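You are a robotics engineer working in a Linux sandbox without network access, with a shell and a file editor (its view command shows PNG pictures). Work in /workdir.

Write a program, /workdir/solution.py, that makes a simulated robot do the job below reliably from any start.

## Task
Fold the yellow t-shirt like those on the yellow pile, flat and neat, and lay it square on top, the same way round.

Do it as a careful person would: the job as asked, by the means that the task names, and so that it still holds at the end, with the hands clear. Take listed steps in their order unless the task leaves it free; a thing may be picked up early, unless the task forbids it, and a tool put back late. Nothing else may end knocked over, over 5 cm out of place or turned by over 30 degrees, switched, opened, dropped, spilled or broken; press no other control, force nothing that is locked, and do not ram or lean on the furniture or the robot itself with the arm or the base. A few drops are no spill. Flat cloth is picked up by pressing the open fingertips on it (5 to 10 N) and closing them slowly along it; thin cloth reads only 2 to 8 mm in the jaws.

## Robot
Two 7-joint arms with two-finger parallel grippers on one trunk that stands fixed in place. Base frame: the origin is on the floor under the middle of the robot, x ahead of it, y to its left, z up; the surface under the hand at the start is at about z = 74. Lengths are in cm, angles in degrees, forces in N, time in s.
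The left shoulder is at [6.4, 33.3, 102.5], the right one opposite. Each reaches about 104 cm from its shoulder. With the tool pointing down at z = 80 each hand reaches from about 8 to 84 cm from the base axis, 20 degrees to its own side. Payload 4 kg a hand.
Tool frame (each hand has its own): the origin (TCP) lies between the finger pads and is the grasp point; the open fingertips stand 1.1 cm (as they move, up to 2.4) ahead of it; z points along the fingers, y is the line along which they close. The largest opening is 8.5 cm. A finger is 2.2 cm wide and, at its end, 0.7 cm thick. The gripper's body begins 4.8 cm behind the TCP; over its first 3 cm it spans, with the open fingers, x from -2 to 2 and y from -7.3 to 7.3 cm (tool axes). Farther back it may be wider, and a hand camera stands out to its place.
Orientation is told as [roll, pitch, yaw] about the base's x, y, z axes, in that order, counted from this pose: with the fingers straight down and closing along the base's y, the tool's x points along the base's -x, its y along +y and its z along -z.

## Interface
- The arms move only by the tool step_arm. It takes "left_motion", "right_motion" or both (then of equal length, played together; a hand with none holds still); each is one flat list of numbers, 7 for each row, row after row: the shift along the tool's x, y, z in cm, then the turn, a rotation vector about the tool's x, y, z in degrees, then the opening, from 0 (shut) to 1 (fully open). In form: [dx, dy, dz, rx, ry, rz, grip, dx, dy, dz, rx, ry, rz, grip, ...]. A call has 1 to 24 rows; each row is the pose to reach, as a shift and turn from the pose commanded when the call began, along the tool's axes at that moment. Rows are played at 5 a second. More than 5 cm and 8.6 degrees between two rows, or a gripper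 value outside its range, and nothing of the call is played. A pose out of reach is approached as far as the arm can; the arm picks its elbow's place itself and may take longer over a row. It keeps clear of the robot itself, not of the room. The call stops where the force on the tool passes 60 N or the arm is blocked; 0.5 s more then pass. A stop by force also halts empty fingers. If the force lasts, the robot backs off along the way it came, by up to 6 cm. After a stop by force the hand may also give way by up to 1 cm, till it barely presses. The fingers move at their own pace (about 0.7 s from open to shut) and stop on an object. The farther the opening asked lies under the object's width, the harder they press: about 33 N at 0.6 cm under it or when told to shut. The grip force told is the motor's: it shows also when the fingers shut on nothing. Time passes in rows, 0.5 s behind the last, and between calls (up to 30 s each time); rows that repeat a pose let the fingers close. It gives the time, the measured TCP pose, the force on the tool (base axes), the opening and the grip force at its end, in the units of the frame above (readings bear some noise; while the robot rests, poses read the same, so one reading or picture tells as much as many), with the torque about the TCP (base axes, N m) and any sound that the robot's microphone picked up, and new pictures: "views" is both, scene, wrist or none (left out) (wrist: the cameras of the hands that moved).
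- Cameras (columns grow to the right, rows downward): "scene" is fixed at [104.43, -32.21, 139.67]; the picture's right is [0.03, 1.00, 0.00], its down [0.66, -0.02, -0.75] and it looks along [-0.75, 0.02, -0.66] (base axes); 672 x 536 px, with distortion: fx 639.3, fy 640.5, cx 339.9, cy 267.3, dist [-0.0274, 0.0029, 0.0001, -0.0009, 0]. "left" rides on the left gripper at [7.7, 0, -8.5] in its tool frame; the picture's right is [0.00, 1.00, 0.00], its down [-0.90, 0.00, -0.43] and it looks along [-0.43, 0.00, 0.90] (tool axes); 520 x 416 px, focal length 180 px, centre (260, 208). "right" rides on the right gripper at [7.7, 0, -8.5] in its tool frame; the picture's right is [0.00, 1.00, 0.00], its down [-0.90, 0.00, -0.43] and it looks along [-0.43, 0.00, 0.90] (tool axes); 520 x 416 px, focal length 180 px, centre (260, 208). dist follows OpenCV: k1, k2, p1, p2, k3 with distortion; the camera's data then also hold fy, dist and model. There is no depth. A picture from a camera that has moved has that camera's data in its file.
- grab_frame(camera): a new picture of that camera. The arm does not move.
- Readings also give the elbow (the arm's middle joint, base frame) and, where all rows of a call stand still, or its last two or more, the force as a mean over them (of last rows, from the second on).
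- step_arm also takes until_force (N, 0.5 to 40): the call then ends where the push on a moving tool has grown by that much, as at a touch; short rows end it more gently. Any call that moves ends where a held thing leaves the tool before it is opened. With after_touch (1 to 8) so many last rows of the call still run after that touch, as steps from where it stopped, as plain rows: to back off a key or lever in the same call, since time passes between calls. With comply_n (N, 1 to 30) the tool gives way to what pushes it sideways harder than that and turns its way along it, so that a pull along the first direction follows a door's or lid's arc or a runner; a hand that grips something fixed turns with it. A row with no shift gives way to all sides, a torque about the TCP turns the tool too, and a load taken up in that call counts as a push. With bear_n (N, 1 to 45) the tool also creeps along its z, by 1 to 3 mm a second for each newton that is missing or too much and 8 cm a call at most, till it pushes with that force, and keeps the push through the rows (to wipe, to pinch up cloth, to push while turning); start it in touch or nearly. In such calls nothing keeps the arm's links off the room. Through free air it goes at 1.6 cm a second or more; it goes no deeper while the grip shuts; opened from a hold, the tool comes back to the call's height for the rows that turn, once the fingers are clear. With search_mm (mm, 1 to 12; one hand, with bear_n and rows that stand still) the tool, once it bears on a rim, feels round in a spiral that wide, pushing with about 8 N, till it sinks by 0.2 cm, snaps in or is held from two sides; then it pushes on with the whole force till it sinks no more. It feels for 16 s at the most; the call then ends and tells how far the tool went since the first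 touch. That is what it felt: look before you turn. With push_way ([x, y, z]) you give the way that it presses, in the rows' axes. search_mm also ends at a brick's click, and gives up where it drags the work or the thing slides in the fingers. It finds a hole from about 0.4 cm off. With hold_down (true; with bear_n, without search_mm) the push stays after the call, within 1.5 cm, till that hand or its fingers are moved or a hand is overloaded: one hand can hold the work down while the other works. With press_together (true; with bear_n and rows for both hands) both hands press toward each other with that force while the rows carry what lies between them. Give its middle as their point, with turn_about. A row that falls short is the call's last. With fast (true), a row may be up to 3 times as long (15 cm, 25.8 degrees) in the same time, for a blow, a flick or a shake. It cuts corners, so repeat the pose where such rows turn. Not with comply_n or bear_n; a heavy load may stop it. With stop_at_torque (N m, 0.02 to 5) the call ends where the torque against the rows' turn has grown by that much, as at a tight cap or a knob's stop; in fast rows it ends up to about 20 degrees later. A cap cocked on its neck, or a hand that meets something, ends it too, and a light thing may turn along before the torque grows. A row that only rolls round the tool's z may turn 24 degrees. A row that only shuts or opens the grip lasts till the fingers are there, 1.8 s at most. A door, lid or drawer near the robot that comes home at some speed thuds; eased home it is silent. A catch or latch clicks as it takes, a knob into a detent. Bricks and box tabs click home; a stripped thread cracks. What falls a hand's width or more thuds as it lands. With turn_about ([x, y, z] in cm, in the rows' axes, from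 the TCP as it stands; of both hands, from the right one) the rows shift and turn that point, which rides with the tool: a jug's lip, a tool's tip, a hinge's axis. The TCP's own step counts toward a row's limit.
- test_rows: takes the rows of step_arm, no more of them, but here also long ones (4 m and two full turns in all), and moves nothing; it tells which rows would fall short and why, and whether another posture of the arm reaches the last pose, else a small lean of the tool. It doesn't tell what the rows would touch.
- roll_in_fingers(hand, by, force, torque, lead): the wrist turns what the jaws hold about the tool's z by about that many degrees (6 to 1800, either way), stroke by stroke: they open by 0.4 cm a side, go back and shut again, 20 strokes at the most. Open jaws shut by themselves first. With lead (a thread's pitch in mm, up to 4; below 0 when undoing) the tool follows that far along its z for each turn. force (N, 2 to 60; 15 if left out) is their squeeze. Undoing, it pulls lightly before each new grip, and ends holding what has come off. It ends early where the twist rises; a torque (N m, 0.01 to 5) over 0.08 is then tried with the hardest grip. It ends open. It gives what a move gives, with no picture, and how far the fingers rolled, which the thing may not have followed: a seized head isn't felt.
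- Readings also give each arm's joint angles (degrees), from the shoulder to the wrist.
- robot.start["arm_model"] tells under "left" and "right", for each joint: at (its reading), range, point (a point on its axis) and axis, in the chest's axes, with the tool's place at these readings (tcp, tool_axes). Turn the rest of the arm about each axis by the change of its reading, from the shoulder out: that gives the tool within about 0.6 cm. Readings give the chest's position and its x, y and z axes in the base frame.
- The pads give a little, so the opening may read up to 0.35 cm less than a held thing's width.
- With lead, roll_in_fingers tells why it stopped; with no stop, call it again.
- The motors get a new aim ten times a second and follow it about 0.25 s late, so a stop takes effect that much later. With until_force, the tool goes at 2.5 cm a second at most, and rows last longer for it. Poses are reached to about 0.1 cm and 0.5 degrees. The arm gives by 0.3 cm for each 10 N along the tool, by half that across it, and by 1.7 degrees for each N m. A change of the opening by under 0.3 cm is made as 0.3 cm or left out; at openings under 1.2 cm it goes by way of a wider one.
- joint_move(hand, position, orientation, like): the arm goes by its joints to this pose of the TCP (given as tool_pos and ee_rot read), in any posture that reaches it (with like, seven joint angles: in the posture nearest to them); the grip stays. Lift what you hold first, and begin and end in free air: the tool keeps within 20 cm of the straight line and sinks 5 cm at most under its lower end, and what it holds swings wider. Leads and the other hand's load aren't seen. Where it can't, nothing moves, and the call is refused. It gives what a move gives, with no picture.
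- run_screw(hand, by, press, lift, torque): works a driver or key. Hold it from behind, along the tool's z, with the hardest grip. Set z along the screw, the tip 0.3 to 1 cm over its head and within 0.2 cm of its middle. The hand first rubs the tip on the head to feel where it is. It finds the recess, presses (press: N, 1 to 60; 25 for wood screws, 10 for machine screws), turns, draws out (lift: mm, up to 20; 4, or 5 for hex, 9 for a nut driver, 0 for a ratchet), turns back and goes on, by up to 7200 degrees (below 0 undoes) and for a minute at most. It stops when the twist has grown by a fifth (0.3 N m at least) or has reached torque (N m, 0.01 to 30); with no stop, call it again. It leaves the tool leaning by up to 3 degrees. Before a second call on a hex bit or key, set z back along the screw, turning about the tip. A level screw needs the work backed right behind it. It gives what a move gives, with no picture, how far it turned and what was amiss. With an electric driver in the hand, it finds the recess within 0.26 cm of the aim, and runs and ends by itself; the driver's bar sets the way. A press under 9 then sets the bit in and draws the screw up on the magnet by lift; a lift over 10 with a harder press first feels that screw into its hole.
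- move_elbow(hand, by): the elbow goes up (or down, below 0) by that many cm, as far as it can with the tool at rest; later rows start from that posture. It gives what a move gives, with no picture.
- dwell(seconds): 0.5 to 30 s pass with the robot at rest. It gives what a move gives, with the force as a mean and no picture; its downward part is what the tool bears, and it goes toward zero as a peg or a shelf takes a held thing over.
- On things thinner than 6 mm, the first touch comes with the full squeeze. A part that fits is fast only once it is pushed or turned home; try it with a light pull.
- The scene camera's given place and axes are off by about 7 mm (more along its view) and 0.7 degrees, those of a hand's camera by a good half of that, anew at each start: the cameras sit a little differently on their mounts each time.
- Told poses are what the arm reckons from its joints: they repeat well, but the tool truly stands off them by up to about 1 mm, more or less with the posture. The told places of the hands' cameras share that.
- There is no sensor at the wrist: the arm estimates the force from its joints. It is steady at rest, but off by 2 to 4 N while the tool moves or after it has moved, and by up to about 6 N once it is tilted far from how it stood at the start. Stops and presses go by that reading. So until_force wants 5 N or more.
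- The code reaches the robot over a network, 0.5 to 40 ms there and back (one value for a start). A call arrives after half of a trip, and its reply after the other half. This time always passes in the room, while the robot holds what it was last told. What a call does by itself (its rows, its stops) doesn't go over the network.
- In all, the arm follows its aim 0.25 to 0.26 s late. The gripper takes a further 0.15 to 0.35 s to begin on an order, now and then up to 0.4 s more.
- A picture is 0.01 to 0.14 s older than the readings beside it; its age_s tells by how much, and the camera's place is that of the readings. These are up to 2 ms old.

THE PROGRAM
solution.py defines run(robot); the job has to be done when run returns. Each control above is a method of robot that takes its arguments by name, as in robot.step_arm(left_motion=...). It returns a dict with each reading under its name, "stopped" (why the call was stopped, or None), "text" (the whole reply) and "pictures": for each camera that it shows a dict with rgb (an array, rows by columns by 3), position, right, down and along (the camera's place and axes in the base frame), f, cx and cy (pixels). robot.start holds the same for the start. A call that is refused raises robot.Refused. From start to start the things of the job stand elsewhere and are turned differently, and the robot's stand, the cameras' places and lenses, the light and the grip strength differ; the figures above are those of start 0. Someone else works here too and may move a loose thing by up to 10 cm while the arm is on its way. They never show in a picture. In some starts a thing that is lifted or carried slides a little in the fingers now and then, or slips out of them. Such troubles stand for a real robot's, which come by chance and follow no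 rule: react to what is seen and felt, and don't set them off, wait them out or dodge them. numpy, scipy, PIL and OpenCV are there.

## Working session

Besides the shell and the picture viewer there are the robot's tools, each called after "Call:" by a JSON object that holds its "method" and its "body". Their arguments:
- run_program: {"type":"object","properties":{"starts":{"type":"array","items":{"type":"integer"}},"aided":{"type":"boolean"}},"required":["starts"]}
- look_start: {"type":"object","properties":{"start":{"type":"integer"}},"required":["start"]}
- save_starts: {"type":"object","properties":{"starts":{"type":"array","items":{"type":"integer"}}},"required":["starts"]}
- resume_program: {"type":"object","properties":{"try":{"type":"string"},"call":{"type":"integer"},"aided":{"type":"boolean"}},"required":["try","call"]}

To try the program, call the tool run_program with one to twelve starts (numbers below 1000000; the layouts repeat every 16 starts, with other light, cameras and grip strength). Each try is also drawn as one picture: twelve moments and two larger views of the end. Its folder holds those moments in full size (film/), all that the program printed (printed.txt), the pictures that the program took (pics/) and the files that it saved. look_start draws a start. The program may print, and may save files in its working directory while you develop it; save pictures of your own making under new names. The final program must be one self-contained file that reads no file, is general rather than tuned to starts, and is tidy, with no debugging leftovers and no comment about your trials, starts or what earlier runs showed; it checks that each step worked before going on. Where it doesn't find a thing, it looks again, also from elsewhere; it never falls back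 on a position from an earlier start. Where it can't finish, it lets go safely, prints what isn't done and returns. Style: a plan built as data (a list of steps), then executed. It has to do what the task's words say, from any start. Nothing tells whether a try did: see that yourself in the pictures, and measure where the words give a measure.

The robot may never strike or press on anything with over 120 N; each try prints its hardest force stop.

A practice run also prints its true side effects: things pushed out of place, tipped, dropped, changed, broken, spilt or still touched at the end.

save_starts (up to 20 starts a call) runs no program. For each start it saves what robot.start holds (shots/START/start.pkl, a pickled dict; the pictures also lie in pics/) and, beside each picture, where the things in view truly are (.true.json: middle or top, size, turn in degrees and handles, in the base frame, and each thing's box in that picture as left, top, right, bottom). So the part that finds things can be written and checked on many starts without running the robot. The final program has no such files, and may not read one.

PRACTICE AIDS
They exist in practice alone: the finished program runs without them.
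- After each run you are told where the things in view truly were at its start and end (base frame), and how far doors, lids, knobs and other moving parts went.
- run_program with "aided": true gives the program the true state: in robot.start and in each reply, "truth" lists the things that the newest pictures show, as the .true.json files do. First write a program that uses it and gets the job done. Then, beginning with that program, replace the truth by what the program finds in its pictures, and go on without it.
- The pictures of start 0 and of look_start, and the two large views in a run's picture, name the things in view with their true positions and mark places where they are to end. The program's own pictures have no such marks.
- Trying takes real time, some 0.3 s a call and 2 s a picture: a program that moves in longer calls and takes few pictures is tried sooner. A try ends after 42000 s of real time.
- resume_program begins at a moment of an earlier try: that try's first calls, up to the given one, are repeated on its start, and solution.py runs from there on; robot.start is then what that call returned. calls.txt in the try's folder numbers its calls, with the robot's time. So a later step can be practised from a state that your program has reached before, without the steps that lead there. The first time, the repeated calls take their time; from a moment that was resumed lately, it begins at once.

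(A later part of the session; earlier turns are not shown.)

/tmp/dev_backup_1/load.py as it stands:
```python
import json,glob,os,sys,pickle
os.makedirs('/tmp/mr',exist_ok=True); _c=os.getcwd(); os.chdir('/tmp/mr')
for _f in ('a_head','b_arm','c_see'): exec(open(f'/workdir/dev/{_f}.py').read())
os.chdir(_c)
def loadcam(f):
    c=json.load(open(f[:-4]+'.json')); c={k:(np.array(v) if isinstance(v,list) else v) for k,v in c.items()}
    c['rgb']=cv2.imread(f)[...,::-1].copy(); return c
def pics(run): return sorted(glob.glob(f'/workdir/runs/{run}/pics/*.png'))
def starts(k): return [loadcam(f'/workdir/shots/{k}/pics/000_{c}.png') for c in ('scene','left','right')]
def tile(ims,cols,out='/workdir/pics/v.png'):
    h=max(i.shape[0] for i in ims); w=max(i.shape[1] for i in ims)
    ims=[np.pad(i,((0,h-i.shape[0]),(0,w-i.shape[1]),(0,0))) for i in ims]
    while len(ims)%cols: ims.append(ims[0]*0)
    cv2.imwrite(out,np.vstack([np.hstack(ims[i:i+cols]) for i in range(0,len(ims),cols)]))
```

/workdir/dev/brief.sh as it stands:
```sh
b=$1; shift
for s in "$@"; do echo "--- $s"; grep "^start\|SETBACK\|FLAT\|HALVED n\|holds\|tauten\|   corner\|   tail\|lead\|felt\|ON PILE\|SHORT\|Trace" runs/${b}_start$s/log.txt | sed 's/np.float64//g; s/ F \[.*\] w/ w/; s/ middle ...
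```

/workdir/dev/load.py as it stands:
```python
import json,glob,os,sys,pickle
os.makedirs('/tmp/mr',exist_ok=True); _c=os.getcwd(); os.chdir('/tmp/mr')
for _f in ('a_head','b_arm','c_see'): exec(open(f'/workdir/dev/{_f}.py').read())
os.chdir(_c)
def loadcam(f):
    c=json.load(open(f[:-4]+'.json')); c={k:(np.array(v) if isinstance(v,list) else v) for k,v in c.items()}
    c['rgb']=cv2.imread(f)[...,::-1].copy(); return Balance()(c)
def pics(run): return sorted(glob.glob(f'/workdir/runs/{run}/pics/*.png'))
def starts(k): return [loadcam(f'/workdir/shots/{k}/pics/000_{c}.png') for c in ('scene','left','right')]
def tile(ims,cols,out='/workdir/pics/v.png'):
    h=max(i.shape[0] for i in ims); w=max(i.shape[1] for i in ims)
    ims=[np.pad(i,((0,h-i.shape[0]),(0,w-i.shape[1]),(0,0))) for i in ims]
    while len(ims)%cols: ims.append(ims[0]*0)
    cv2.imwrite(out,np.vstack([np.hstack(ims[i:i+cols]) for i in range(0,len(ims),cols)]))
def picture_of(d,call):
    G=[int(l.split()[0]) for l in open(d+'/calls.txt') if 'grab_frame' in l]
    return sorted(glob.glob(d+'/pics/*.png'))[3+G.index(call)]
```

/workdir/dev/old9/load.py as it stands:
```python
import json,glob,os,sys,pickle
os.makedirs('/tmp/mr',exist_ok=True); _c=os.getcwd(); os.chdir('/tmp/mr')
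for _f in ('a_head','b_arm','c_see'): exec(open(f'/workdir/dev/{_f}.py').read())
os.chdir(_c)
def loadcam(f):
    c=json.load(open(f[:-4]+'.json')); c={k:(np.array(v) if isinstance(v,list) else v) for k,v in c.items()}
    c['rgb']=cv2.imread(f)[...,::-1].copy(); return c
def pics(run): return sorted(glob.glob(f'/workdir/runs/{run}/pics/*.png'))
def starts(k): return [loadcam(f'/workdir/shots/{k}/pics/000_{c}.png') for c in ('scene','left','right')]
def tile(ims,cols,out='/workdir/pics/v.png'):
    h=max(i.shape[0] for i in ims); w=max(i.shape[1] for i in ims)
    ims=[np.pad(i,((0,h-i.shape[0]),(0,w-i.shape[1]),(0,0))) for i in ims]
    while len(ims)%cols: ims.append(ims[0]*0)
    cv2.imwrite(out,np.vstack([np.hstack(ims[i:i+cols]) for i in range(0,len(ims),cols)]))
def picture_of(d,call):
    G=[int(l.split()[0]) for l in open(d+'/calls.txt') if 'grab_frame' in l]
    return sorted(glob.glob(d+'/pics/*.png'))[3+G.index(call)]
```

```bash
cd /workdir && ls runs | tail -14 && bash dev/brief.sh 021 100 107 111 109 128 105 103 104 113 102 126 133 | grep -v "tauten\|   corner\|   tail\|lead\|holds" | cut -c1-200; cat dev/truepile.py
```

```text
018_start131
018_start137
021_start100
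021_start102
021_start103
021_start104
021_start105
021_start107
021_start109
021_start111
021_start113
021_start126
021_start128
021_start133
--- 100
start 0 {'opening': 4.8, 'sym': False, 'press': 8, 'tuck': 0.5, 'stop': 330}
[55] t=108.9 FLAT top 1.30 max 4.1 low 3.15 wrinkles 0.24 area 1145 print 77 at [1.9, 25.4] collar 0.5 turn -11 slack 1.00
[70] t=139.8 FLAT top 0.44 max 1.0 low 0.86 wrinkles 0.09 area 1404 print 87 at [0.2, 26.7] collar 0.5 turn -4 slack 1.15
[84] t=180.5 HALVED near 22.4 far [44.9, 44.9, 43.8, 42.8] sides [20.3, 17.1] crooked 0.08 wrinkles 0.06 print 81 collar -0.5
[111] t=234.0 HALVED near 22.5 far [45.1, 44.9, 44.1, 43.0] sides [20.4, 17.2] crooked 0.10 wrinkles 0.03 print 81 collar -0.5
[125] t=257.3 ON PILE x [-16.4, 10.7] y [-10.4, 11.5] half [9.4, 11.7] print off 1.7 1.1 collar 2.9 area 85 wrinkles 0.05 overlap [0.0, 0.0]
[144] t=283.7 ON PILE x [-9.7, 9.4] y [-11.6, 11.7] half [9.4, 11.7] print off -0.0 1.4 collar 0.7 area 93 wrinkles 0.08 overlap [0.0, 0.0]
   felt [1.0, 1.1, 0.8, 0.8]
[166] t=314.4 ON PILE x [-9.8, 9.3] y [-11.0, 11.6] half [9.4, 11.7] print off -0.2 1.5 collar 0.3 area 91 wrinkles 0.09 overlap [0.4, 1.1]
--- 107
start 0 {'opening': 4.8, 'sym': False, 'press': 8, 'tuck': 0.5, 'stop': 330}
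[55] t=105.9 FLAT top 0.82 max 1.9 low 1.05 wrinkles 0.12 area 1282 print 81 at [0.4, 26.6] collar 0.25 turn -0 slack 1.00
[70] t=137.3 FLAT top 0.30 max 0.7 low 0.77 wrinkles 0.05 area 1397 print 83 at [-0.1, 27.0] collar -0.25 turn -4 slack 1.15
[84] t=166.0 HALVED near 21.5 far [42.5, 42.9, 42.4, 40.6] sides [16.3, 16.0] crooked 0.04 wrinkles 0.01 print 88 collar 0.0
[99] t=187.9 HALVED near 21.6 far [42.5, 42.8, 42.6, 40.7] sides [16.2, 16.1] crooked 0.05 wrinkles 0.01 print 88 collar 0.0
[113] t=213.9 ON PILE x [-17.1, 10.8] y [-11.6, 11.7] half [9.3, 11.5] print off 1.8 0.9 collar 2.3 area 92 wrinkles 0.01 overlap [0.0, 0.0]
[132] t=240.2 ON PILE x [-9.2, 10.4] y [-11.1, 12.0] half [9.3, 11.5] print off 0.5 1.3 collar 0.5 area 90 wrinkles 0.05 overlap [0.0, 0.0]
[144] t=256.2 ON PILE x [-9.2, 9.7] y [-11.3, 12.0] half [9.3, 11.5] print off 0.4 1.4 collar 0.4 area 88 wrinkles 0.05 overlap [0.0, 0.0]
   felt [0.9, 0.9, 0.9, 0.8]
[166] t=285.1 ON PILE x [-9.4, 9.9] y [-10.6, 12.0] half [9.3, 11.5] print off 0.2 1.4 collar 0.2 area 91 wrinkles 0.04 overlap [0.4, 1.2]
--- 111
start 0 {'opening': 4.8, 'sym': False, 'press': 8, 'tuck': 0.5, 'stop': 330}
   SETBACK stopped in row 9 (right hand): the held thing left the tool
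[75] t=166.7 FLAT top 0.58 max 2.9 low 0.39 wrinkles 0.13 area 1347 print 83 at [-0.0, 26.2] collar -0.25 turn -2 slack 1.00
[90] t=199.8 FLAT top 0.51 max 1.5 low 0.59 wrinkles 0.11 area 1423 print 86 at [-0.9, 27.3] collar -0.75 turn -9 slack 1.15
[103] t=229.2 HALVED near 22.2 far [44.3, 44.1, 43.8, 43.1] sides [19.3, 17.3] crooked 0.14 wrinkles 0.03 print 81 collar -0.75
[110] t=233.9 HALVED near 22.1 far [44.3, 44.0, 43.8, 43.1] sides [18.9, 17.3] crooked 0.13 wrinkles 0.04 print 82 collar -0.75
[124] t=267.9 ON PILE x [-16.6, 11.3] y [-10.6, 12.4] half [9.4, 11.7] print off 1.9 0.8 collar 1.6 area 84 wrinkles 0.09 overlap [0.0, 0.0]
[143] t=294.3 ON PILE x [-9.0, 10.6] y [-10.5, 12.5] half [9.4, 11.7] print off 0.7 1.0 collar -0.0 area 86 wrinkles 0.20 overlap [0.0, 0.0]
[153] t=306.3 ON PILE x [-8.9, 10.2] y [-10.6, 12.5] half [9.4, 11.7] print off 0.7 1.0 collar -0.1 area 87 wrinkles 0.20 overlap [0.0, 0.0]
   felt [1.0, 1.0, 0.9, 0.9]
[173] t=332.7 ON PILE x [-9.1, 10.4] y [-10.4, 12.5] half [9.4, 11.7] print off 0.6 1.1 collar 0.1 area 83 wrinkles 0.19 overlap [0.6, 1.3]
--- 109
start 0 {'opening': 4.8, 'sym': False, 'press': 8, 'tuck': 0.5, 'stop': 330}
[55] t=109.5 FLAT top 0.99 max 2.7 low 2.00 wrinkles 0.27 area 1261 print 80 at [0.9, 26.0] collar -0.25 turn 1 slack 1.00
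[70] t=136.7 FLAT top 0.31 max 1.0 low 0.52 wrinkles 0.06 area 1451 print 87 at [0.2, 26.9] collar 0.0 turn -5 slack 1.15
[84] t=167.3 HALVED near 21.2 far [41.7, 42.5, 42.4, 41.0] sides [16.2, 16.5] crooked 0.06 wrinkles 0.08 print 86 collar -0.25
[111] t=217.1 HALVED near 21.2 far [41.6, 42.4, 42.5, 40.9] sides [16.2, 16.7] crooked 0.05 wrinkles 0.07 print 89 collar -0.25
[125] t=244.4 ON PILE x [-16.6, 10.2] y [-10.9, 11.6] half [9.4, 11.6] print off 1.9 0.8 collar 1.9 area 90 wrinkles 0.10 overlap [0.0, 0.0]
[149] t=282.8 ON PILE x [-8.8, 9.1] y [-11.9, 11.6] half [9.4, 11.6] print off -0.2 0.9 collar -0.2 area 96 wrinkles 0.13 overlap [0.0, 0.0]
   felt [1.0, 1.0, 0.8, 0.8]
[170] t=311.9 ON PILE x [-8.6, 9.6] y [-11.7, 11.7] half [9.4, 11.6] print off 0.0 0.9 collar 0.5 area 85 wrinkles 0.14 overlap [0.5, 0.5]
--- 128
start 1 {'opening': 4.6, 'sym': True, 'press': 8, 'tuck': 0.5, 'stop': 330}
[54] t=104.5 FLAT top 1.12 max 3.2 low 1.66 wrinkles 0.21 area 1194 print 86 at [0.3, 24.8] collar -0.25 turn -1 slack 1.00
[69] t=134.0 FLAT top 0.36 max 0.9 low 0.52 wrinkles 0.09 area 1378 print 86 at [-0.5, 26.0] collar 0.0 turn -4 slack 1.15
[83] t=161.0 HALVED near 22.0 far [42.3, 42.7, 42.6, 40.9] sides [15.2, 16.9] crooked 0.03 wrinkles 0.06 print 83 collar 0.0
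[89] t=164.6 HALVED near 21.9 far [42.3, 42.7, 42.6, 40.8] sides [15.1, 16.9] crooked 0.04 wrinkles 0.07 print 84 collar 0.25
[103] t=192.0 ON PILE x [-15.5, 10.0] y [-11.1, 11.5] half [9.2, 11.5] print off 1.9 0.4 collar 1.6 area 86 wrinkles 0.08 overlap [0.0, 0.0]
[122] t=219.9 ON PILE x [-8.7, 9.0] y [-11.3, 11.7] half [9.2, 11.5] print off 0.3 0.5 collar 0.1 area 88 wrinkles 0.09 overlap [0.0, 0.0]
   felt [1.0, 0.9, 0.9, 1.0]
[143] t=248.5 ON PILE x [-8.9, 9.2] y [-11.3, 11.3] half [9.2, 11.5] print off 0.3 0.7 collar 0.1 area 88 wrinkles 0.08 overlap [0.4, 0.1]
--- 105
start 1 {'opening': 4.6, 'sym': True, 'press': 8, 'tuck': 0.5, 'stop': 330}
[62] t=114.2 FLAT top 0.89 max 2.3 low 1.19 wrinkles 0.17 area 1232 print 77 at [-0.0, 25.4] collar 0.25 turn 0 slack 1.00
[88] t=163.1 FLAT top 0.42 max 1.2 low 0.29 wrinkles 0.08 area 1429 print 90 at [0.1, 26.1] collar 0.25 turn -6 slack 1.15
[103] t=203.0 HALVED near 23.2 far [46.8, 46.7, 46.5, 46.2] sides [16.6, 17.1] crooked 0.04 wrinkles 0.02 print 74 collar -0.75
   SETBACK the halves did not lie neatly on each other
[120] t=241.8 FLAT top 1.30 max 3.3 low 3.93 wrinkles 0.12 area 1102 print 90 at [1.3, 31.6] collar 1.25 turn 5 slack 1.15
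[135] t=274.4 FLAT top 0.31 max 0.5 low 0.38 wrinkles 0.07 area 1425 print 90 at [0.2, 26.1] collar -0.25 turn 0 slack 1.30
[150] t=311.9 HALVED near 22.5 far [46.4, 46.1, 45.9, 45.1] sides [18.1, 17.0] crooked 0.07 wrinkles 0.01 print 83 collar -0.5
[177] t=363.7 HALVED near 22.4 far [46.4, 45.9, 45.8, 45.0] sides [17.9, 17.2] crooked 0.04 wrinkles 0.02 print 84 collar -0.5
[191] t=392.1 ON PILE x [-17.5, 10.0] y [-11.8, 11.9] half [9.7, 12.0] print off 1.4 0.4 collar 2.2 area 84 wrinkles 0.11 overlap [0.0, 0.0]
[215] t=429.5 ON PILE x [-10.3, 8.0] y [-12.8, 11.9] half [9.7, 12.0] print off -1.0 0.4 collar -0.5 area 89 wrinkles 0.11 overlap [0.0, 0.0]
[225] t=439.2 ON PILE x [-10.3, 8.1] y [-12.5, 11.9] half [9.7, 12.0] print off -1.0 0.3 collar -0.5 area 86 wrinkles 0.10 overlap [0.0, 0.0]
   felt [1.0, 1.0, 0.6, 0.9]
--- 103
start 1 {'opening': 4.6, 'sym': True, 'press': 8, 'tuck': 0.5, 'stop': 330}
[55] t=115.3 FLAT top 1.00 max 2.8 low 1.24 wrinkles 0.25 area 1223 print 67 at [0.6, 25.3] collar -0.75 turn 2 slack 1.00
[70] t=149.2 FLAT top 0.48 max 1.6 low 0.79 wrinkles 0.18 area 1378 print 85 at [1.0, 27.2] collar -0.25 turn -3 slack 1.15
[84] t=178.2 FLAT top 0.37 max 1.0 low 0.49 wrinkles 0.16 area 1364 print 87 at [0.5, 26.5] collar -0.25 turn -4 slack 1.30
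[99] t=216.3 HALVED near 21.4 far [43.1, 43.0, 42.2, 40.7] sides [16.3, 16.1] crooked 0.13 wrinkles 0.05 print 86 collar -0.75
[123] t=257.8 HALVED near 21.3 far [42.8, 42.8, 42.3, 40.8] sides [16.6, 16.0] crooked 0.12 wrinkles 0.04 print 88 collar -1.0
[137] t=285.0 ON PILE x [-16.7, 10.7] y [-11.5, 11.8] half [9.3, 11.6] print off 2.0 0.9 collar 2.5 area 94 wrinkles 0.07 overlap [0.0, 0.0]
[156] t=311.2 ON PILE x [-8.9, 9.9] y [-11.9, 11.7] half [9.3, 11.6] print off 0.4 0.9 collar 0.6 area 94 wrinkles 0.10 overlap [0.0, 0.0]
[166] t=321.4 ON PILE x [-8.8, 9.9] y [-11.8, 11.7] half [9.3, 11.6] print off 0.4 1.0 collar 0.9 area 95 wrinkles 0.10 overlap [0.0, 0.0]
   felt [0.9, 1.0, 0.8, 0.8]
[186] t=346.4 ON PILE x [-8.6, 10.1] y [-11.5, 11.8] half [9.3, 11.6] print off 0.5 1.1 collar 1.0 area 90 wrinkles 0.13 overlap [1.0, 1.0]
--- 104
start 1 {'opening': 4.6, 'sym': True, 'press': 8, 'tuck': 0.5, 'stop': 330}
[65] t=136.5 FLAT top 0.72 max 1.6 low 0.86 wrinkles 0.09 area 1318 print 82 at [-0.3, 25.9] collar 0.5 turn -2 slack 1.00
[80] t=168.2 FLAT top 0.32 max 0.8 low 0.40 wrinkles 0.09 area 1389 print 85 at [-0.2, 26.9] collar 0.0 turn -4 slack 1.15
[94] t=196.8 HALVED near 22.4 far [44.8, 44.5, 44.3, 43.8] sides [15.8, 18.2] crooked 0.05 wrinkles 0.03 print 81 collar 0.5
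[111] t=226.7 HALVED near 22.4 far [44.8, 44.5, 44.3, 43.9] sides [15.8, 18.2] crooked 0.07 wrinkles 0.03 print 82 collar 0.5
[126] t=258.9 ON PILE x [-15.0, 12.3] y [-10.7, 11.5] half [9.4, 11.7] print off 2.7 1.6 collar 3.4 area 86 wrinkles 0.03 overlap [0.0, 0.0]
[145] t=288.9 ON PILE x [-12.0, 9.6] y [-11.6, 11.2] half [9.4, 11.7] print off 0.4 1.5 collar 2.1 area 97 wrinkles 0.07 overlap [0.0, 0.0]
[157] t=306.4 ON PILE x [-11.2, 10.1] y [-11.2, 11.1] half [9.4, 11.7] print off 1.2 1.8 collar 1.9 area 98 wrinkles 0.07 overlap [0.0, 0.0]
[169] t=323.2 ON PILE x [-11.1, 10.4] y [-11.1, 11.1] half [9.4, 11.7] print off 1.4 1.6 collar 1.9 area 92 wrinkles 0.10 overlap [0.0, 0.0]
   felt [0.9, 0.9, 1.0, 1.1]
[198] t=369.7 ON PILE x [-11.1, 10.1] y [-11.2, 11.1] half [9.4, 11.7] print off 1.5 1.8 collar 2.2 area 95 wrinkles 0.06 overlap [0.5, 0.8]
--- 113
start 2 {'opening': 4.0, 'sym': False, 'press': 11, 'tuck': 0.5, 'stop': 330}
[55] t=113.2 FLAT top 0.96 max 2.1 low 0.63 wrinkles 0.34 area 1295 print 84 at [0.7, 25.4] collar 1.75 turn 2 slack 1.00
[70] t=146.3 FLAT top 0.31 max 0.6 low 0.14 wrinkles 0.09 area 1475 print 93 at [-0.2, 26.5] collar -0.5 turn -3 slack 1.15
[84] t=175.1 HALVED near 22.0 far [44.2, 44.0, 43.9, 43.7] sides [16.8, 17.2] crooked 0.07 wrinkles 0.05 print 90 collar -0.5
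[100] t=201.5 HALVED near 21.9 far [44.2, 43.9, 43.8, 43.6] sides [16.9, 17.2] crooked 0.05 wrinkles 0.05 print 89 collar -0.5
[116] t=233.3 ON PILE x [-17.0, 11.6] y [-10.7, 12.0] half [9.7, 12.0] print off 2.0 0.8 collar 2.3 area 92 wrinkles 0.05 overlap [0.0, 0.0]
[138] t=265.4 ON PILE x [-9.6, 10.9] y [-11.0, 12.3] half [9.7, 12.0] print off 0.9 1.1 collar 0.4 area 98 wrinkles 0.07 overlap [0.0, 0.0]
[150] t=283.2 ON PILE x [-9.6, 10.6] y [-11.2, 12.0] half [9.7, 12.0] print off 0.8 1.0 collar 0.3 area 96 wrinkles 0.08 overlap [0.0, 0.0]
   felt [0.9, 0.9, 0.7, 0.7]
[173] t=315.9 ON PILE x [-9.7, 10.8] y [-10.9, 12.3] half [9.7, 12.0] print off 0.8 1.1 collar 0.8 area 92 wrinkles 0.14 overlap [0.3, 0.9]
--- 102
start 2 {'opening': 4.0, 'sym': False, 'press': 11, 'tuck': 0.5, 'stop': 330}
[55] t=111.7 FLAT top 0.67 max 1.8 low 1.44 wrinkles 0.17 area 1271 print 76 at [0.2, 26.1] collar -0.75 turn 2 slack 1.00
[70] t=145.5 FLAT top 0.48 max 1.1 low 0.34 wrinkles 0.08 area 1441 print 86 at [-0.0, 26.6] collar 0.0 turn -4 slack 1.15
[84] t=171.7 HALVED near 21.2 far [42.2, 42.2, 42.8, 40.5] sides [16.3, 16.1] crooked 0.04 wrinkles 0.07 print 88 collar 0.75
[109] t=212.4 HALVED near 21.3 far [42.2, 42.2, 42.7, 40.8] sides [16.3, 16.2] crooked 0.03 wrinkles 0.07 print 87 collar 0.5
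[128] t=253.4 ON PILE x [-16.9, 10.0] y [-11.1, 12.1] half [9.4, 11.8] print off 0.6 1.7 collar 2.6 area 96 wrinkles 0.27 overlap [0.0, 0.0]
[147] t=277.9 ON PILE x [-9.3, 8.9] y [-11.4, 12.0] half [9.4, 11.8] print off -1.2 1.6 collar 0.3 area 92 wrinkles 0.12 overlap [0.0, 0.0]
   felt [1.0, 1.0, 0.7, 0.7]
[169] t=307.9 ON PILE x [-9.5, 9.1] y [-11.0, 11.8] half [9.4, 11.8] print off -1.2 1.6 collar 0.6 area 86 wrinkles 0.22 overlap [0.2, 0.9]
--- 126
start 2 {'opening': 4.0, 'sym': False, 'press': 11, 'tuck': 0.5, 'stop': 330}
[63] t=117.0 FLAT top 1.08 max 2.3 low 1.25 wrinkles 0.21 area 1249 print 88 at [-0.8, 25.5] collar -1.0 turn 1 slack 1.00
[78] t=147.3 FLAT top 0.41 max 0.6 low 1.10 wrinkles 0.10 area 1386 print 87 at [-0.3, 26.7] collar 0.25 turn 0 slack 1.15
[92] t=177.2 FLAT top 0.28 max 0.8 low 0.81 wrinkles 0.10 area 1336 print 91 at [0.1, 25.8] collar 0.0 turn -3 slack 1.30
[106] t=223.8 HALVED near 21.0 far [40.5, 43.4, 42.3, 40.7] sides [15.7, 16.5] crooked 0.05 wrinkles 0.04 print 90 collar -0.25
[122] t=252.9 HALVED near 21.1 far [40.5, 43.1, 42.2, 40.6] sides [15.7, 16.4] crooked 0.04 wrinkles 0.04 print 90 collar 0.0
[136] t=281.6 ON PILE x [-16.3, 11.3] y [-11.0, 11.7] half [9.3, 11.5] print off 1.6 0.7 collar 1.6 area 95 wrinkles 0.03 overlap [0.0, 0.0]
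[155] t=307.0 ON PILE x [-8.5, 10.8] y [-12.9, 10.9] half [9.3, 11.5] print off -0.6 0.0 collar 0.4 area 98 wrinkles 0.08 overlap [0.0, 0.0]
[165] t=318.1 ON PILE x [-8.6, 10.8] y [-12.8, 10.9] half [9.3, 11.5] print off -0.6 0.2 collar 0.6 area 93 wrinkles 0.09 overlap [0.0, 0.0]
[175] t=330.0 ON PILE x [-8.7, 9.9] y [-12.7, 10.9] half [9.3, 11.5] print off -0.7 0.1 collar 0.3 area 94 wrinkles 0.10 overlap [0.0, 0.0]
   felt [1.3, 1.1, 0.9, 1.0]
[203] t=371.9 ON PILE x [-8.5, 10.6] y [-12.3, 10.9] half [9.3, 11.5] print off -0.6 0.2 collar 0.4 area 92 wrinkles 0.16 overlap [1.1, -0.5]
--- 133
start 2 {'opening': 4.0, 'sym': False, 'press': 11, 'tuck': 0.5, 'stop': 330}
[55] t=106.9 FLAT top 1.23 max 2.5 low 2.37 wrinkles 0.31 area 1166 print 64 at [-1.7, 26.1] collar 1.5 turn 10 slack 1.00
[70] t=138.1 FLAT top 1.45 max 3.7 low 2.69 wrinkles 0.40 area 1221 print 69 at [0.7, 28.3] collar 3.25 turn -1 slack 1.15
[84] t=168.4 FLAT top 0.27 max 0.7 low 0.33 wrinkles 0.11 area 1440 print 90 at [-0.4, 26.0] collar -0.5 turn -0 slack 1.30
[98] t=203.7 HALVED near 21.3 far [42.8, 42.8, 42.9, 41.3] sides [16.4, 16.7] crooked 0.04 wrinkles 0.11 print 89 collar -0.5
[113] t=227.3 HALVED near 21.2 far [42.7, 42.8, 42.7, 41.4] sides [16.3, 16.8] crooked 0.04 wrinkles 0.10 print 89 collar -0.75
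[127] t=253.1 ON PILE x [-16.7, 12.0] y [-10.6, 12.0] half [9.5, 11.8] print off 1.4 1.2 collar 2.7 area 93 wrinkles 0.05 overlap [0.0, 0.0]
[146] t=277.5 ON PILE x [-8.8, 11.5] y [-11.2, 11.8] half [9.5, 11.8] print off -0.1 1.2 collar 0.1 area 93 wrinkles 0.08 overlap [0.0, 0.0]
[156] t=288.8 ON PILE x [-8.9, 10.5] y [-11.3, 11.7] half [9.5, 11.8] print off -0.7 1.2 collar 0.0 area 90 wrinkles 0.08 overlap [0.0, 0.0]
   felt [0.9, 0.9, 0.8, 0.9]
[178] t=323.0 ON PILE x [-8.9, 10.7] y [-11.2, 11.9] half [9.5, 11.8] print off -0.7 1.2 collar -0.2 area 90 wrinkles 0.06 overlap [1.3, 1.0]
exec(open('/workdir/dev/load.py').read())
import re
ims=[]; B=sys.argv[1]; sc=float(sys.argv[2])
for k in sys.argv[3:]:
    d=f'/workdir/runs/{B}_start{k}'; L=open(d+'/log.txt').read().replace('np.float64','').split('\n')
    G=[int(l.split()[0]) for l in open(d+'/calls.txt') if 'grab_frame' in l]; G=[g for g in G if 'right' in picture_of(d,g)[-12:]]
    steps=[(re.match(r'== (.*) t=',l).group(1),int(l.split()[-1])) for l in L if l.startswith('== ')]
    piles=[(int(re.match(r'\[(\d+)',l).group(1)),l) for l in L if re.match(r'\[\d+\] t=\S+ pile',l)]
    c0=[c for s,c in steps if s.startswith('check the first')][0]; c2=[c for s,c in steps if s.startswith('check the shirt on')][0]
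    def parse(pl):
        m=re.search(r'pile (\[.*?\]) (\S+) .* size (\[.*?\]) misfit \S+ top (\S+) truth (.*)',pl)
        tr=eval(m[5]); t=max(tr,key=lambda q:q[0][2])
        return Frame(np.array(eval(m[1])),way(float(m[2]))),float(m[4]),Frame(np.array(t[0][:2]),way(t[1])),tr
    est,top,t0,tr0=parse([l for c,l in piles if c<c0][-1]); _,_,t2,tr2=parse([l for c,l in piles if c>c2][0])
    print(k,'estimate in true frame',r1(t0.own(est.origin)),round(turn_between(t0.up,est.up),1),'| pile moved',r1(t0.own(t2.origin)),round(turn_between(t0.up,t2.up),1), '| lower slabs in top frame', [r1(t2.own(np.array(q[0][:2]))) for q in tr2])
    for j,(c,true,h) in enumerate(((c0,t0,1.2),(c2,t2,1.5))):
        g=[x for x in G if x>c][0]; shot=loadcam(picture_of(d,g))
        v=View(shot,est.origin,top+h,22,lambda level: apart(level[...,:2],est.origin)<21); rx,ry=true.own(v.rim)
        print('     ',j,r1([rx.min(),rx.max()]),r1([ry.min(),ry.max()]))
        X,Y=np.meshgrid(np.arange(-19,15,1/sc),np.arange(16,-16,-1/sc)); im=sample(shot,above(true.at(X,Y),top+h),shot['rgb'])[...,::-1].copy()
        px=lambda a,b:(int((a+19)*sc),int((16-b)*sc))
        cv2.rectangle(im,px(-9.45,11.45),px(9.45,-11.45),(255,0,255),1); cv2.putText(im,f'{k} {j}',(3,14),0,.5,(255,255,255),1); ims.append(im)
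tile(ims,6)
```

Call:
{"method": "save_starts", "body": {"starts": [117]}}

```text
shots/117: start.pkl, pics/000_scene.true.json, pics/000_right.true.json, pics/000_left.true.json
```

```bash
cd /workdir && python3 dev/truepile.py 021 9 100 107 111 109 128 103 104 113 102 126 133 2>&1 | cut -c1-200
```

```text
100 estimate in true frame [-0.4, -0.5] 0.5 | pile moved [0.1, 0.1] 0.0 | lower slabs in top frame [[0.0, 0.0], [0.3, 1.0], [0.2, 1.2]]
      0 [-16.8, 10.3] [-10.9, 10.9]
      1 [-9.8, 9.3] [-11.5, 11.1]
107 estimate in true frame [-0.1, -0.5] 0.7 | pile moved [0.1, 0.1] 0.0 | lower slabs in top frame [[0.0, 0.0], [-0.1, 0.6], [-0.7, 0.7]]
      0 [-17.3, 10.7] [-11.9, 11.2]
      1 [-9.7, 9.7] [-11.0, 11.5]
111 estimate in true frame [0.2, 0.6] 1.0 | pile moved [0.0, 0.0] 0.0 | lower slabs in top frame [[0.0, 0.0], [-0.1, 0.6], [-0.6, -0.2]]
      0 [-16.4, 15.2] [-10.0, 14.5]
      1 [-9.1, 14.9] [-9.9, 16.6]
109 estimate in true frame [0.0, -0.4] 0.4 | pile moved [0.4, 0.0] 0.0 | lower slabs in top frame [[0.0, 0.0], [-0.8, 1.3], [-0.8, 1.5]]
      0 [-16.6, 10.3] [-11.2, 11.4]
      1 [-8.9, 9.3] [-12.1, 11.3]
128 estimate in true frame [-0.1, 0.2] 0.8 | pile moved [-0.0, 0.1] 1.0 | lower slabs in top frame [[0.0, 0.0], [0.5, 0.9], [-0.2, 0.2]]
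      0 [-15.7, 10.0] [-10.8, 11.8]
      1 [-9.0, 9.3] [-11.1, 11.7]
103 estimate in true frame [0.0, -0.1] 0.0 | pile moved [0.0, 0.0] -1.0 | lower slabs in top frame [[0.0, 0.0], [0.5, 1.1], [0.4, 1.1]]
      0 [-16.6, 10.5] [-11.7, 11.7]
      1 [-8.6, 10.1] [-11.5, 11.6]
104 estimate in true frame [-0.1, 0.6] 1.5 | pile moved [0.7, 0.4] 6.0 | lower slabs in top frame [[0.0, 0.0], [-0.7, 1.0], [-0.7, 0.6]]
      0 [-15.1, 12.1] [-10.2, 12.3]
      1 [-8.6, 12.8] [-9.9, 13.1]
113 estimate in true frame [-0.1, 0.4] 1.1 | pile moved [0.0, 0.0] 0.0 | lower slabs in top frame [[0.0, 0.0], [-0.0, 0.8], [-0.5, 1.2]]
      0 [-17.1, 11.7] [-10.2, 12.6]
      1 [-9.1, 11.4] [-10.5, 12.8]
102 estimate in true frame [-0.3, 0.0] 1.7 | pile moved [0.1, 0.1] 0.0 | lower slabs in top frame [[0.0, 0.0], [-0.1, 1.2], [0.1, 1.3]]
      0 [-17.3, 9.6] [-10.8, 12.0]
      1 [-10.1, 8.8] [-10.9, 11.6]
126 estimate in true frame [0.3, -0.2] -0.1 | pile moved [1.8, 0.5] 11.0 | lower slabs in top frame [[0.0, 0.0], [0.0, 0.9], [0.0, 0.1]]
      0 [-16.1, 11.7] [-11.2, 11.5]
      1 [-9.9, 9.3] [-11.5, 11.6]
133 estimate in true frame [0.4, 0.8] 0.3 | pile moved [-0.1, 0.2] -2.0 | lower slabs in top frame [[0.0, 0.0], [-0.0, 1.2], [0.0, 0.7]]
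      0 [-16.3, 12.4] [-9.8, 12.8]
      1 [-8.7, 11.3] [-10.3, 12.7]
```

View /workdir/pics/v.png

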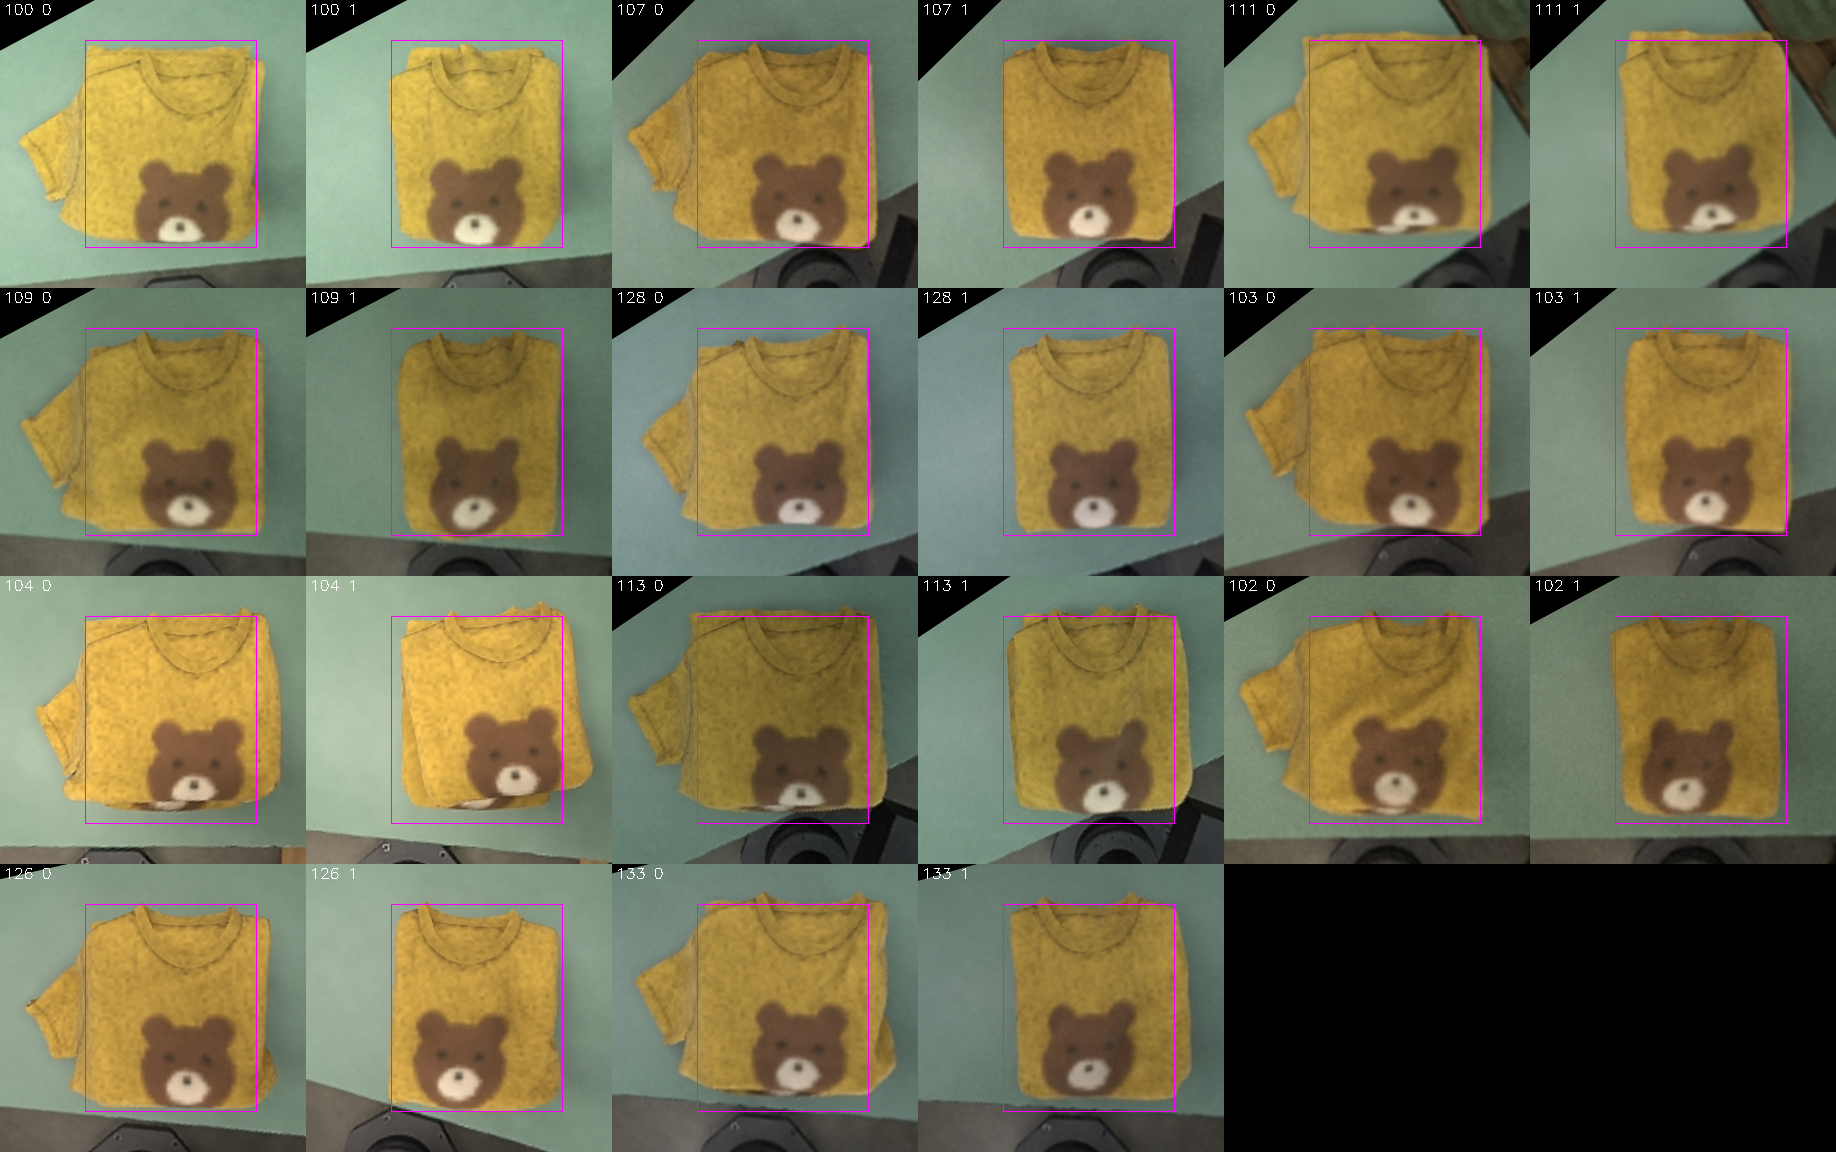

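```bash
cd /workdir && for s in 100 107 111 109 128 105 103 104 113 102 126 133; do echo "--- $s $(grep ^start runs/021_start$s/log.txt | cut -c1-60)"; awk '/== take the halved/{p=1} /== pat/{p=0} p' runs/021_start$s/log.txt | sed 's/np.float64//g' | grep "pinch\|held at\|edge\|TWIST\|sticks\|tucked" | sed "s/ at \[[^]]*\] head/ head/; s/ t=.*//; s/ truth.*//" | cut -c1-170; done
```

```text
--- 100 start 0 {'opening': 4.8, 'sym': False, 'press': 8, 'tuck': 0
   pinch left head -39 lean 44 shift 0.9 touch (-0.24, 1.5) F 0.5 4.7 width 0.27
   pinch right head -6 lean 14 shift 0.1 touch (-0.09, 2.2) F -1.1 5.3 width 0.51
   TWIST halved [-31, 2] lean [44, 14]
   held at [[7.5, 25.0], [7.4, 41.8]] middle 33.7
   pinch left head -51 lean 30 shift 2.4 touch (-0.36, 1.3) F -1.4 3.6 width 0.33
   pinch right head -50 lean -12 shift 2.4 touch (-0.3, 1.2) F -0.1 6.9 width 0.45
   held at [[-4.2, -7.9], [-4.2, 6.7]]
   TWIST left [0, 0] lean [30, -12]
   edge [1.2, 1.2, 1.2, 1.1, 1.1, 1.1, 0.9, 0.8, 0.7, 0.7] swivel 0.0 slid [0.4, -0.0]
== tuck in what sticks out
   sticks out 0.3 0
--- 107 start 0 {'opening': 4.8, 'sym': False, 'press': 8, 'tuck': 0
   pinch left head -30 lean 30 shift 0.0 touch (-0.25, -0.3) F 0.5 4.9 width 0.32
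   pinch right head -30 lean -0 shift 0.0 touch (-0.38, 2.7) F 1.1 6.8 width 0.73
   TWIST halved [0, 0] lean [30, 0]
   held at [[8.0, 23.8], [8.0, 41.2]] middle 32.7
   pinch left head -72 lean 29 shift 2.4 touch (-0.43, -1.5) F -1.9 2.8 width 0.28
   pinch right head -73 lean -12 shift 2.4 touch (-0.38, 2.5) F -0.9 5.5 width 0.66
   held at [[-4.2, -8.0], [-4.2, 7.6]]
   TWIST left [0, 0] lean [29, -12]
   edge [-0.1, -0.0, -0.1, -0.1, -0.3, -0.3, -0.4, -0.6, -0.5, -0.5] swivel 0.0 slid [0.0, 0.0]
== tuck in what sticks out
   sticks out 1.2 0
   tucked [10.1, -5.2] [9.3, -5.2] False lean -8 [-1.9, 0.5, 0.2]
   sticks out 0.5 1
--- 111 start 0 {'opening': 4.8, 'sym': False, 'press': 8, 'tuck': 0
   pinch left head -27 lean 40 shift 0.1 touch (-0.13, 3.9) F 2.2 7.8 width 0.32
   pinch right head -27 lean -0 shift 0.1 touch (-0.13, 0.6) F -1.1 3.9 width 0.59
   TWIST halved [2, 2] lean [40, 0]
   held at [[8.1, 24.2], [7.2, 41.2]] middle 33.1
   pinch left head -78 lean 36 shift 2.4 touch (-0.29, 2.0) F -0.4 4.0 width 0.65
   pinch right head -78 lean -2 shift 2.4 touch (-0.31, 0.5) F -0.4 6.5 width 0.59
   held at [[-4.2, -8.1], [-4.2, 7.6]]
   TWIST left [0, 0] lean [36, -2]
   edge [0.5, 0.5, 0.5, 0.4, 0.3, 0.2, 0.1, 0.0, 0.1, 0.0] swivel 0.0 slid [0.0, 0.0]
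== tuck in what sticks out
   sticks out 1.2 0
   tucked [10.5, 8.5] [9.7, 8.6] False lean 0 [1.3, 0.1, -0.6]
   sticks out 0.8 0
--- 109 start 0 {'opening': 4.8, 'sym': False, 'press': 8, 'tuck': 0
   pinch left head -26 lean 30 shift 0.0 touch (-0.17, 3.3) F 0.8 5.4 width 0.34
   pinch right head -25 lean 5 shift 0.0 touch (-0.15, 0.9) F -0.8 4.6 width 0.68
   TWIST halved [1, 1] lean [30, 5]
   held at [[7.9, 23.4], [7.7, 40.7]] middle 32.5
   pinch left head -41 lean 30 shift 2.4 touch (-0.3, 3.2) F 1.1 6.5 width 0.53
   pinch right head -41 lean -12 shift 2.4 touch (-0.29, 2.9) F 0.0 7.2 width 0.34
   pinch right head -41 lean -12 shift 2.4 touch (-0.32, 1.5) F 1.1 7.8 width 0.65
   held at [[-4.1, -8.3], [-3.6, 6.9]]
   TWIST left [0, 0] lean [30, -12]
   edge [0.6, 0.5, 0.5, 0.4, 0.4, 0.3, 0.2, 0.1, 0.1, 0.0] swivel 0.0 slid [0.0, -0.0]
== tuck in what sticks out
   sticks out 0.3 1
--- 128 start 1 {'opening': 4.6, 'sym': True, 'press': 8, 'tuck': 0.
   pinch left head -32 lean 30 shift 0.0 touch (-0.18, 0.4) F -1.4 3.6 width 0.32
   pinch right head -32 lean -2 shift 0.0 touch (-0.18, 2.5) F 0.2 6.3 width 0.76
   TWIST halved [-1, -1] lean [30, -2]
   held at [[8.1, 24.1], [8.2, 41.1]] middle 32.9
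   pinch left head -62 lean 30 shift 0.0 touch (-0.33, -1.3) F -1.2 2.8 width 0.32
   pinch right head -62 lean -12 shift 0.0 touch (-0.26, 1.5) F 1.2 7.5 width 0.72
   held at [[-6.6, -8.4], [-6.6, 6.8]]
   TWIST left [0, 0] lean [30, -12]
   edge [1.2, 1.2, 1.2, 1.1, 1.0, 0.9, 0.8, 0.7, 0.6, 0.6] swivel 1.1 slid [0.2, 0.1]
== tuck in what sticks out
   sticks out 0.2 1
--- 105 start 1 {'opening': 4.6, 'sym': True, 'press': 8, 'tuck': 0.
   pinch left head -30 lean 40 shift 0.4 touch (-0.19, 0.1) F -0.6 3.3 width 0.3
   pinch right head -14 lean 10 shift 0.1 touch (-0.2, 2.1) F 0.0 6.7 width 0.55
   TWIST halved [-14, 2] lean [40, 10]
   held at [[7.9, 24.8], [7.5, 41.7]] middle 34.2
   pinch left head -57 lean 30 shift 0.0 touch (-0.45, -0.9) F -1.9 2.9 width 0.18
   pinch right head -57 lean -12 shift 0.0 touch (-0.32, 3.5) F 1.5 7.5 width 0.55
   pinch left head -57 lean 30 shift 2.3 touch (-0.48, -0.1) F -2.1 2.5 width 0.41
   held at [[-3.7, -9.1], [-6.6, 5.6]]
   TWIST left [0, 0] lean [30, -12]
   edge [1.9, 1.9, 2.0, 1.9, 1.8, 1.7, 1.6, 1.5, 1.4, 1.5] swivel 0.0 slid [1.0, -0.0]
== tuck in what sticks out
   sticks out 0.7 1
   tucked [4.5, -12.7] [4.4, -12.3] False lean -4 [-0.4, 1.2, 0.7]
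   sticks out 0.6 0
--- 103 start 1 {'opening': 4.6, 'sym': True, 'press': 8, 'tuck': 0.
   pinch left head -31 lean 40 shift 0.5 touch (-0.23, 4.9) F 3.4 7.9 width 0.29
   pinch right head -12 lean 10 shift 0.1 touch (-0.11, 1.6) F -0.4 3.9 width 0.72
   TWIST halved [-15, 3] lean [40, 10]
   held at [[7.7, 23.6], [6.9, 41.2]] middle 32.6
   pinch left head -60 lean 30 shift 0.0 touch (-0.53, 2.7) F 1.7 6.4 width 0.36
   pinch right head -60 lean -12 shift 0.0 touch (-0.29, 2.9) F -0.2 6.0 width 0.61
   held at [[-6.6, -8.2], [-6.7, 7.2]]
   TWIST left [0, 0] lean [30, -12]
   edge [0.5, 0.5, 0.4, 0.5, 0.3, 0.3, 0.2, 0.1, -0.0, -0.0] swivel 0.0 slid [0.0, 0.0]
== tuck in what sticks out
   sticks out 0.7 0
   tucked [9.6, -0.4] [9.3, -0.4] False lean 0 [-1.5, -1.4, 1.2]
   sticks out 0.7 0
--- 104 start 1 {'opening': 4.6, 'sym': True, 'press': 8, 'tuck': 0.
   pinch left head -51 lean 40 shift 0.7 touch (-0.23, 1.9) F 0.0 7.8 width 0.32
   pinch right head -14 lean 12 shift 0.5 touch (-0.24, 2.5) F 1.3 6.1 width 0.41
   TWIST halved [-23, 14] lean [40, 12]
   held at [[7.6, 24.8], [7.8, 41.6]] middle 33.5
   pinch left head -2 lean 40 shift 0.0 touch (-0.25, 3.0) F 1.4 7.0 width 0.41
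   pinch right head 1 lean 10 shift 0.0 touch (-0.2, 1.7) F 1.7 5.4 width 0.52
   held at [[-6.5, -7.4], [-6.6, 8.4]]
   TWIST left [-4, 0] lean [40, 10]
   edge [9.5, 8.5, 7.0, 5.8, 4.6, 4.1, 3.8, 3.4, 2.9, 2.7] swivel 12.0 slid [2.5, 1.3]
== tuck in what sticks out
   sticks out 2.6 0
   tucked [-11.9, -6.9] [-9.7, -6.8] False lean 0 [0.0, 2.0, 2.0]
   sticks out 1.7 0
   tucked [-11.1, -6.6] [-9.7, -6.6] False lean 0 [-0.9, 1.4, 0.6]
   sticks out 1.7 0
   tucked [-11.1, -6.6] [-9.7, -6.6] False lean 0 [-1.5, 0.5, 2.3]
--- 113 start 2 {'opening': 4.0, 'sym': False, 'press': 11, 'tuck': 
   pinch left head -46 lean 30 shift 0.8 touch (-0.19, 2.0) F 0.3 4.4 width 0.41
   pinch right head -18 lean -2 shift 0.1 touch (-0.2, 0.4) F -0.8 4.7 width 0.52
   TWIST halved [-26, 2] lean [30, -2]
   held at [[7.5, 24.4], [7.3, 41.1]] middle 32.9
   pinch left head -69 lean 30 shift 2.0 touch (-0.22, 0.4) F -0.7 4.0 width 0.36
   pinch right head -69 lean -12 shift 2.0 touch (-0.24, 1.8) F -0.5 10.0 width 0.56
   held at [[-4.6, -8.0], [-4.6, 7.2]]
   TWIST left [0, 0] lean [30, -12]
   edge [1.6, 1.5, 1.5, 1.5, 1.4, 1.3, 1.2, 1.1, 1.0, 1.0] swivel 0.0 slid [0.7, -0.0]
== tuck in what sticks out
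   sticks out 1.2 0
   tucked [10.9, -3.1] [10.0, -3.1] False lean -8 [-1.0, 1.6, -0.4]
   sticks out 0.9 0
--- 102 start 2 {'opening': 4.0, 'sym': False, 'press': 11, 'tuck': 
   pinch left head -27 lean 30 shift 0.2 touch (-0.19, 1.4) F -0.3 5.7 width 0.21
   pinch right head -34 lean -2 shift 0.1 touch (-0.13, 2.0) F 1.1 6.7 width 0.69
   pinch left head -27 lean 30 shift 0.2 touch (-0.16, 1.4) F -0.4 6.3 width 0.69
   TWIST halved [6, -1] lean [30, -2]
   held at [[8.2, 24.0], [8.6, 40.5]] middle 32.6
   pinch left head -43 lean 30 shift 2.0 touch (-0.21, 0.9) F -0.1 6.1 width 0.32
   pinch right head -43 lean -12 shift 2.0 touch (-0.14, 3.2) F 0.3 8.2 width 0.39
   held at [[-4.6, -7.4], [-4.6, 8.0]]
   TWIST left [0, 0] lean [30, -12]
   edge [-0.0, 0.0, 0.1, -0.1, -0.1, -0.2, -0.3, -0.3, -0.5, -0.4] swivel 0.0 slid [0.0, 0.0]
== tuck in what sticks out
   sticks out 0.2 1
--- 126 start 2 {'opening': 4.0, 'sym': False, 'press': 11, 'tuck': 
   pinch left head -55 lean 40 shift 1.2 touch (-0.19, -0.8) F -0.2 4.3 width 0.32
   pinch right head -13 lean 8 shift 0.0 touch (-0.13, 2.9) F 1.2 6.6 width 0.67
   TWIST halved [-42, 0] lean [40, 8]
   held at [[7.4, 23.9], [8.0, 40.6]] middle 32.5
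   pinch left head -64 lean 30 shift 1.8 touch (-0.16, -0.7) F -1.0 3.6 width 0.44
   pinch right head -40 lean -12 shift 2.0 touch (0.02, 2.9) F 0.0 9.1 width 0.61
   held at [[-4.7, -9.3], [-4.6, 6.5]]
   TWIST left [-24, 0] lean [30, -12]
   edge [14.3, 12.2, 2.5, 2.3, 1.9, 1.6, 1.3, 1.2, 0.9, 0.7] swivel 11.1 slid [0.1, 1.2]
== tuck in what sticks out
   sticks out 1.6 0
   tucked [10.5, -6.8] [9.1, -6.8] False lean 0 [-1.1, -0.1, 0.3]
   sticks out 1.6 0
   tucked [10.7, 5.4] [9.5, 5.4] False lean 0 [-0.6, -0.5, 0.5]
   sticks out 1.1 1
   tucked [3.7, -12.5] [3.7, -11.7] False lean -2 [0.0, 1.1, 1.1]
--- 133 start 2 {'opening': 4.0, 'sym': False, 'press': 11, 'tuck': 
   pinch left head -54 lean 35 shift 1.2 touch (-0.18, 2.5) F 0.7 6.0 width 0.36
   pinch right head -12 lean 8 shift 0.1 touch (-0.03, 1.6) F 0.9 6.8 width 0.56
   TWIST halved [-40, 2] lean [35, 8]
   held at [[7.6, 24.0], [7.2, 40.9]] middle 32.6
   pinch left head -63 lean 30 shift 1.8 touch (-0.25, 2.9) F 0.9 6.7 width 0.33
   pinch right head -40 lean -12 shift 2.0 touch (-0.14, 2.0) F -1.6 8.0 width 0.4
   held at [[-4.6, -8.7], [-4.6, 7.4]]
   TWIST left [-23, 0] lean [30, -12]
   edge [15.5, 15.5, 14.5, 0.7, 0.5, 0.5, 0.3, 0.2, 0.2, 0.3] swivel 0.0 slid [0.0, 0.0]
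== tuck in what sticks out
   sticks out 2.1 0
   tucked [11.4, -5.1] [9.7, -5.1] False lean 0 [-0.1, -1.5, 1.2]
   sticks out 1.0 0
```

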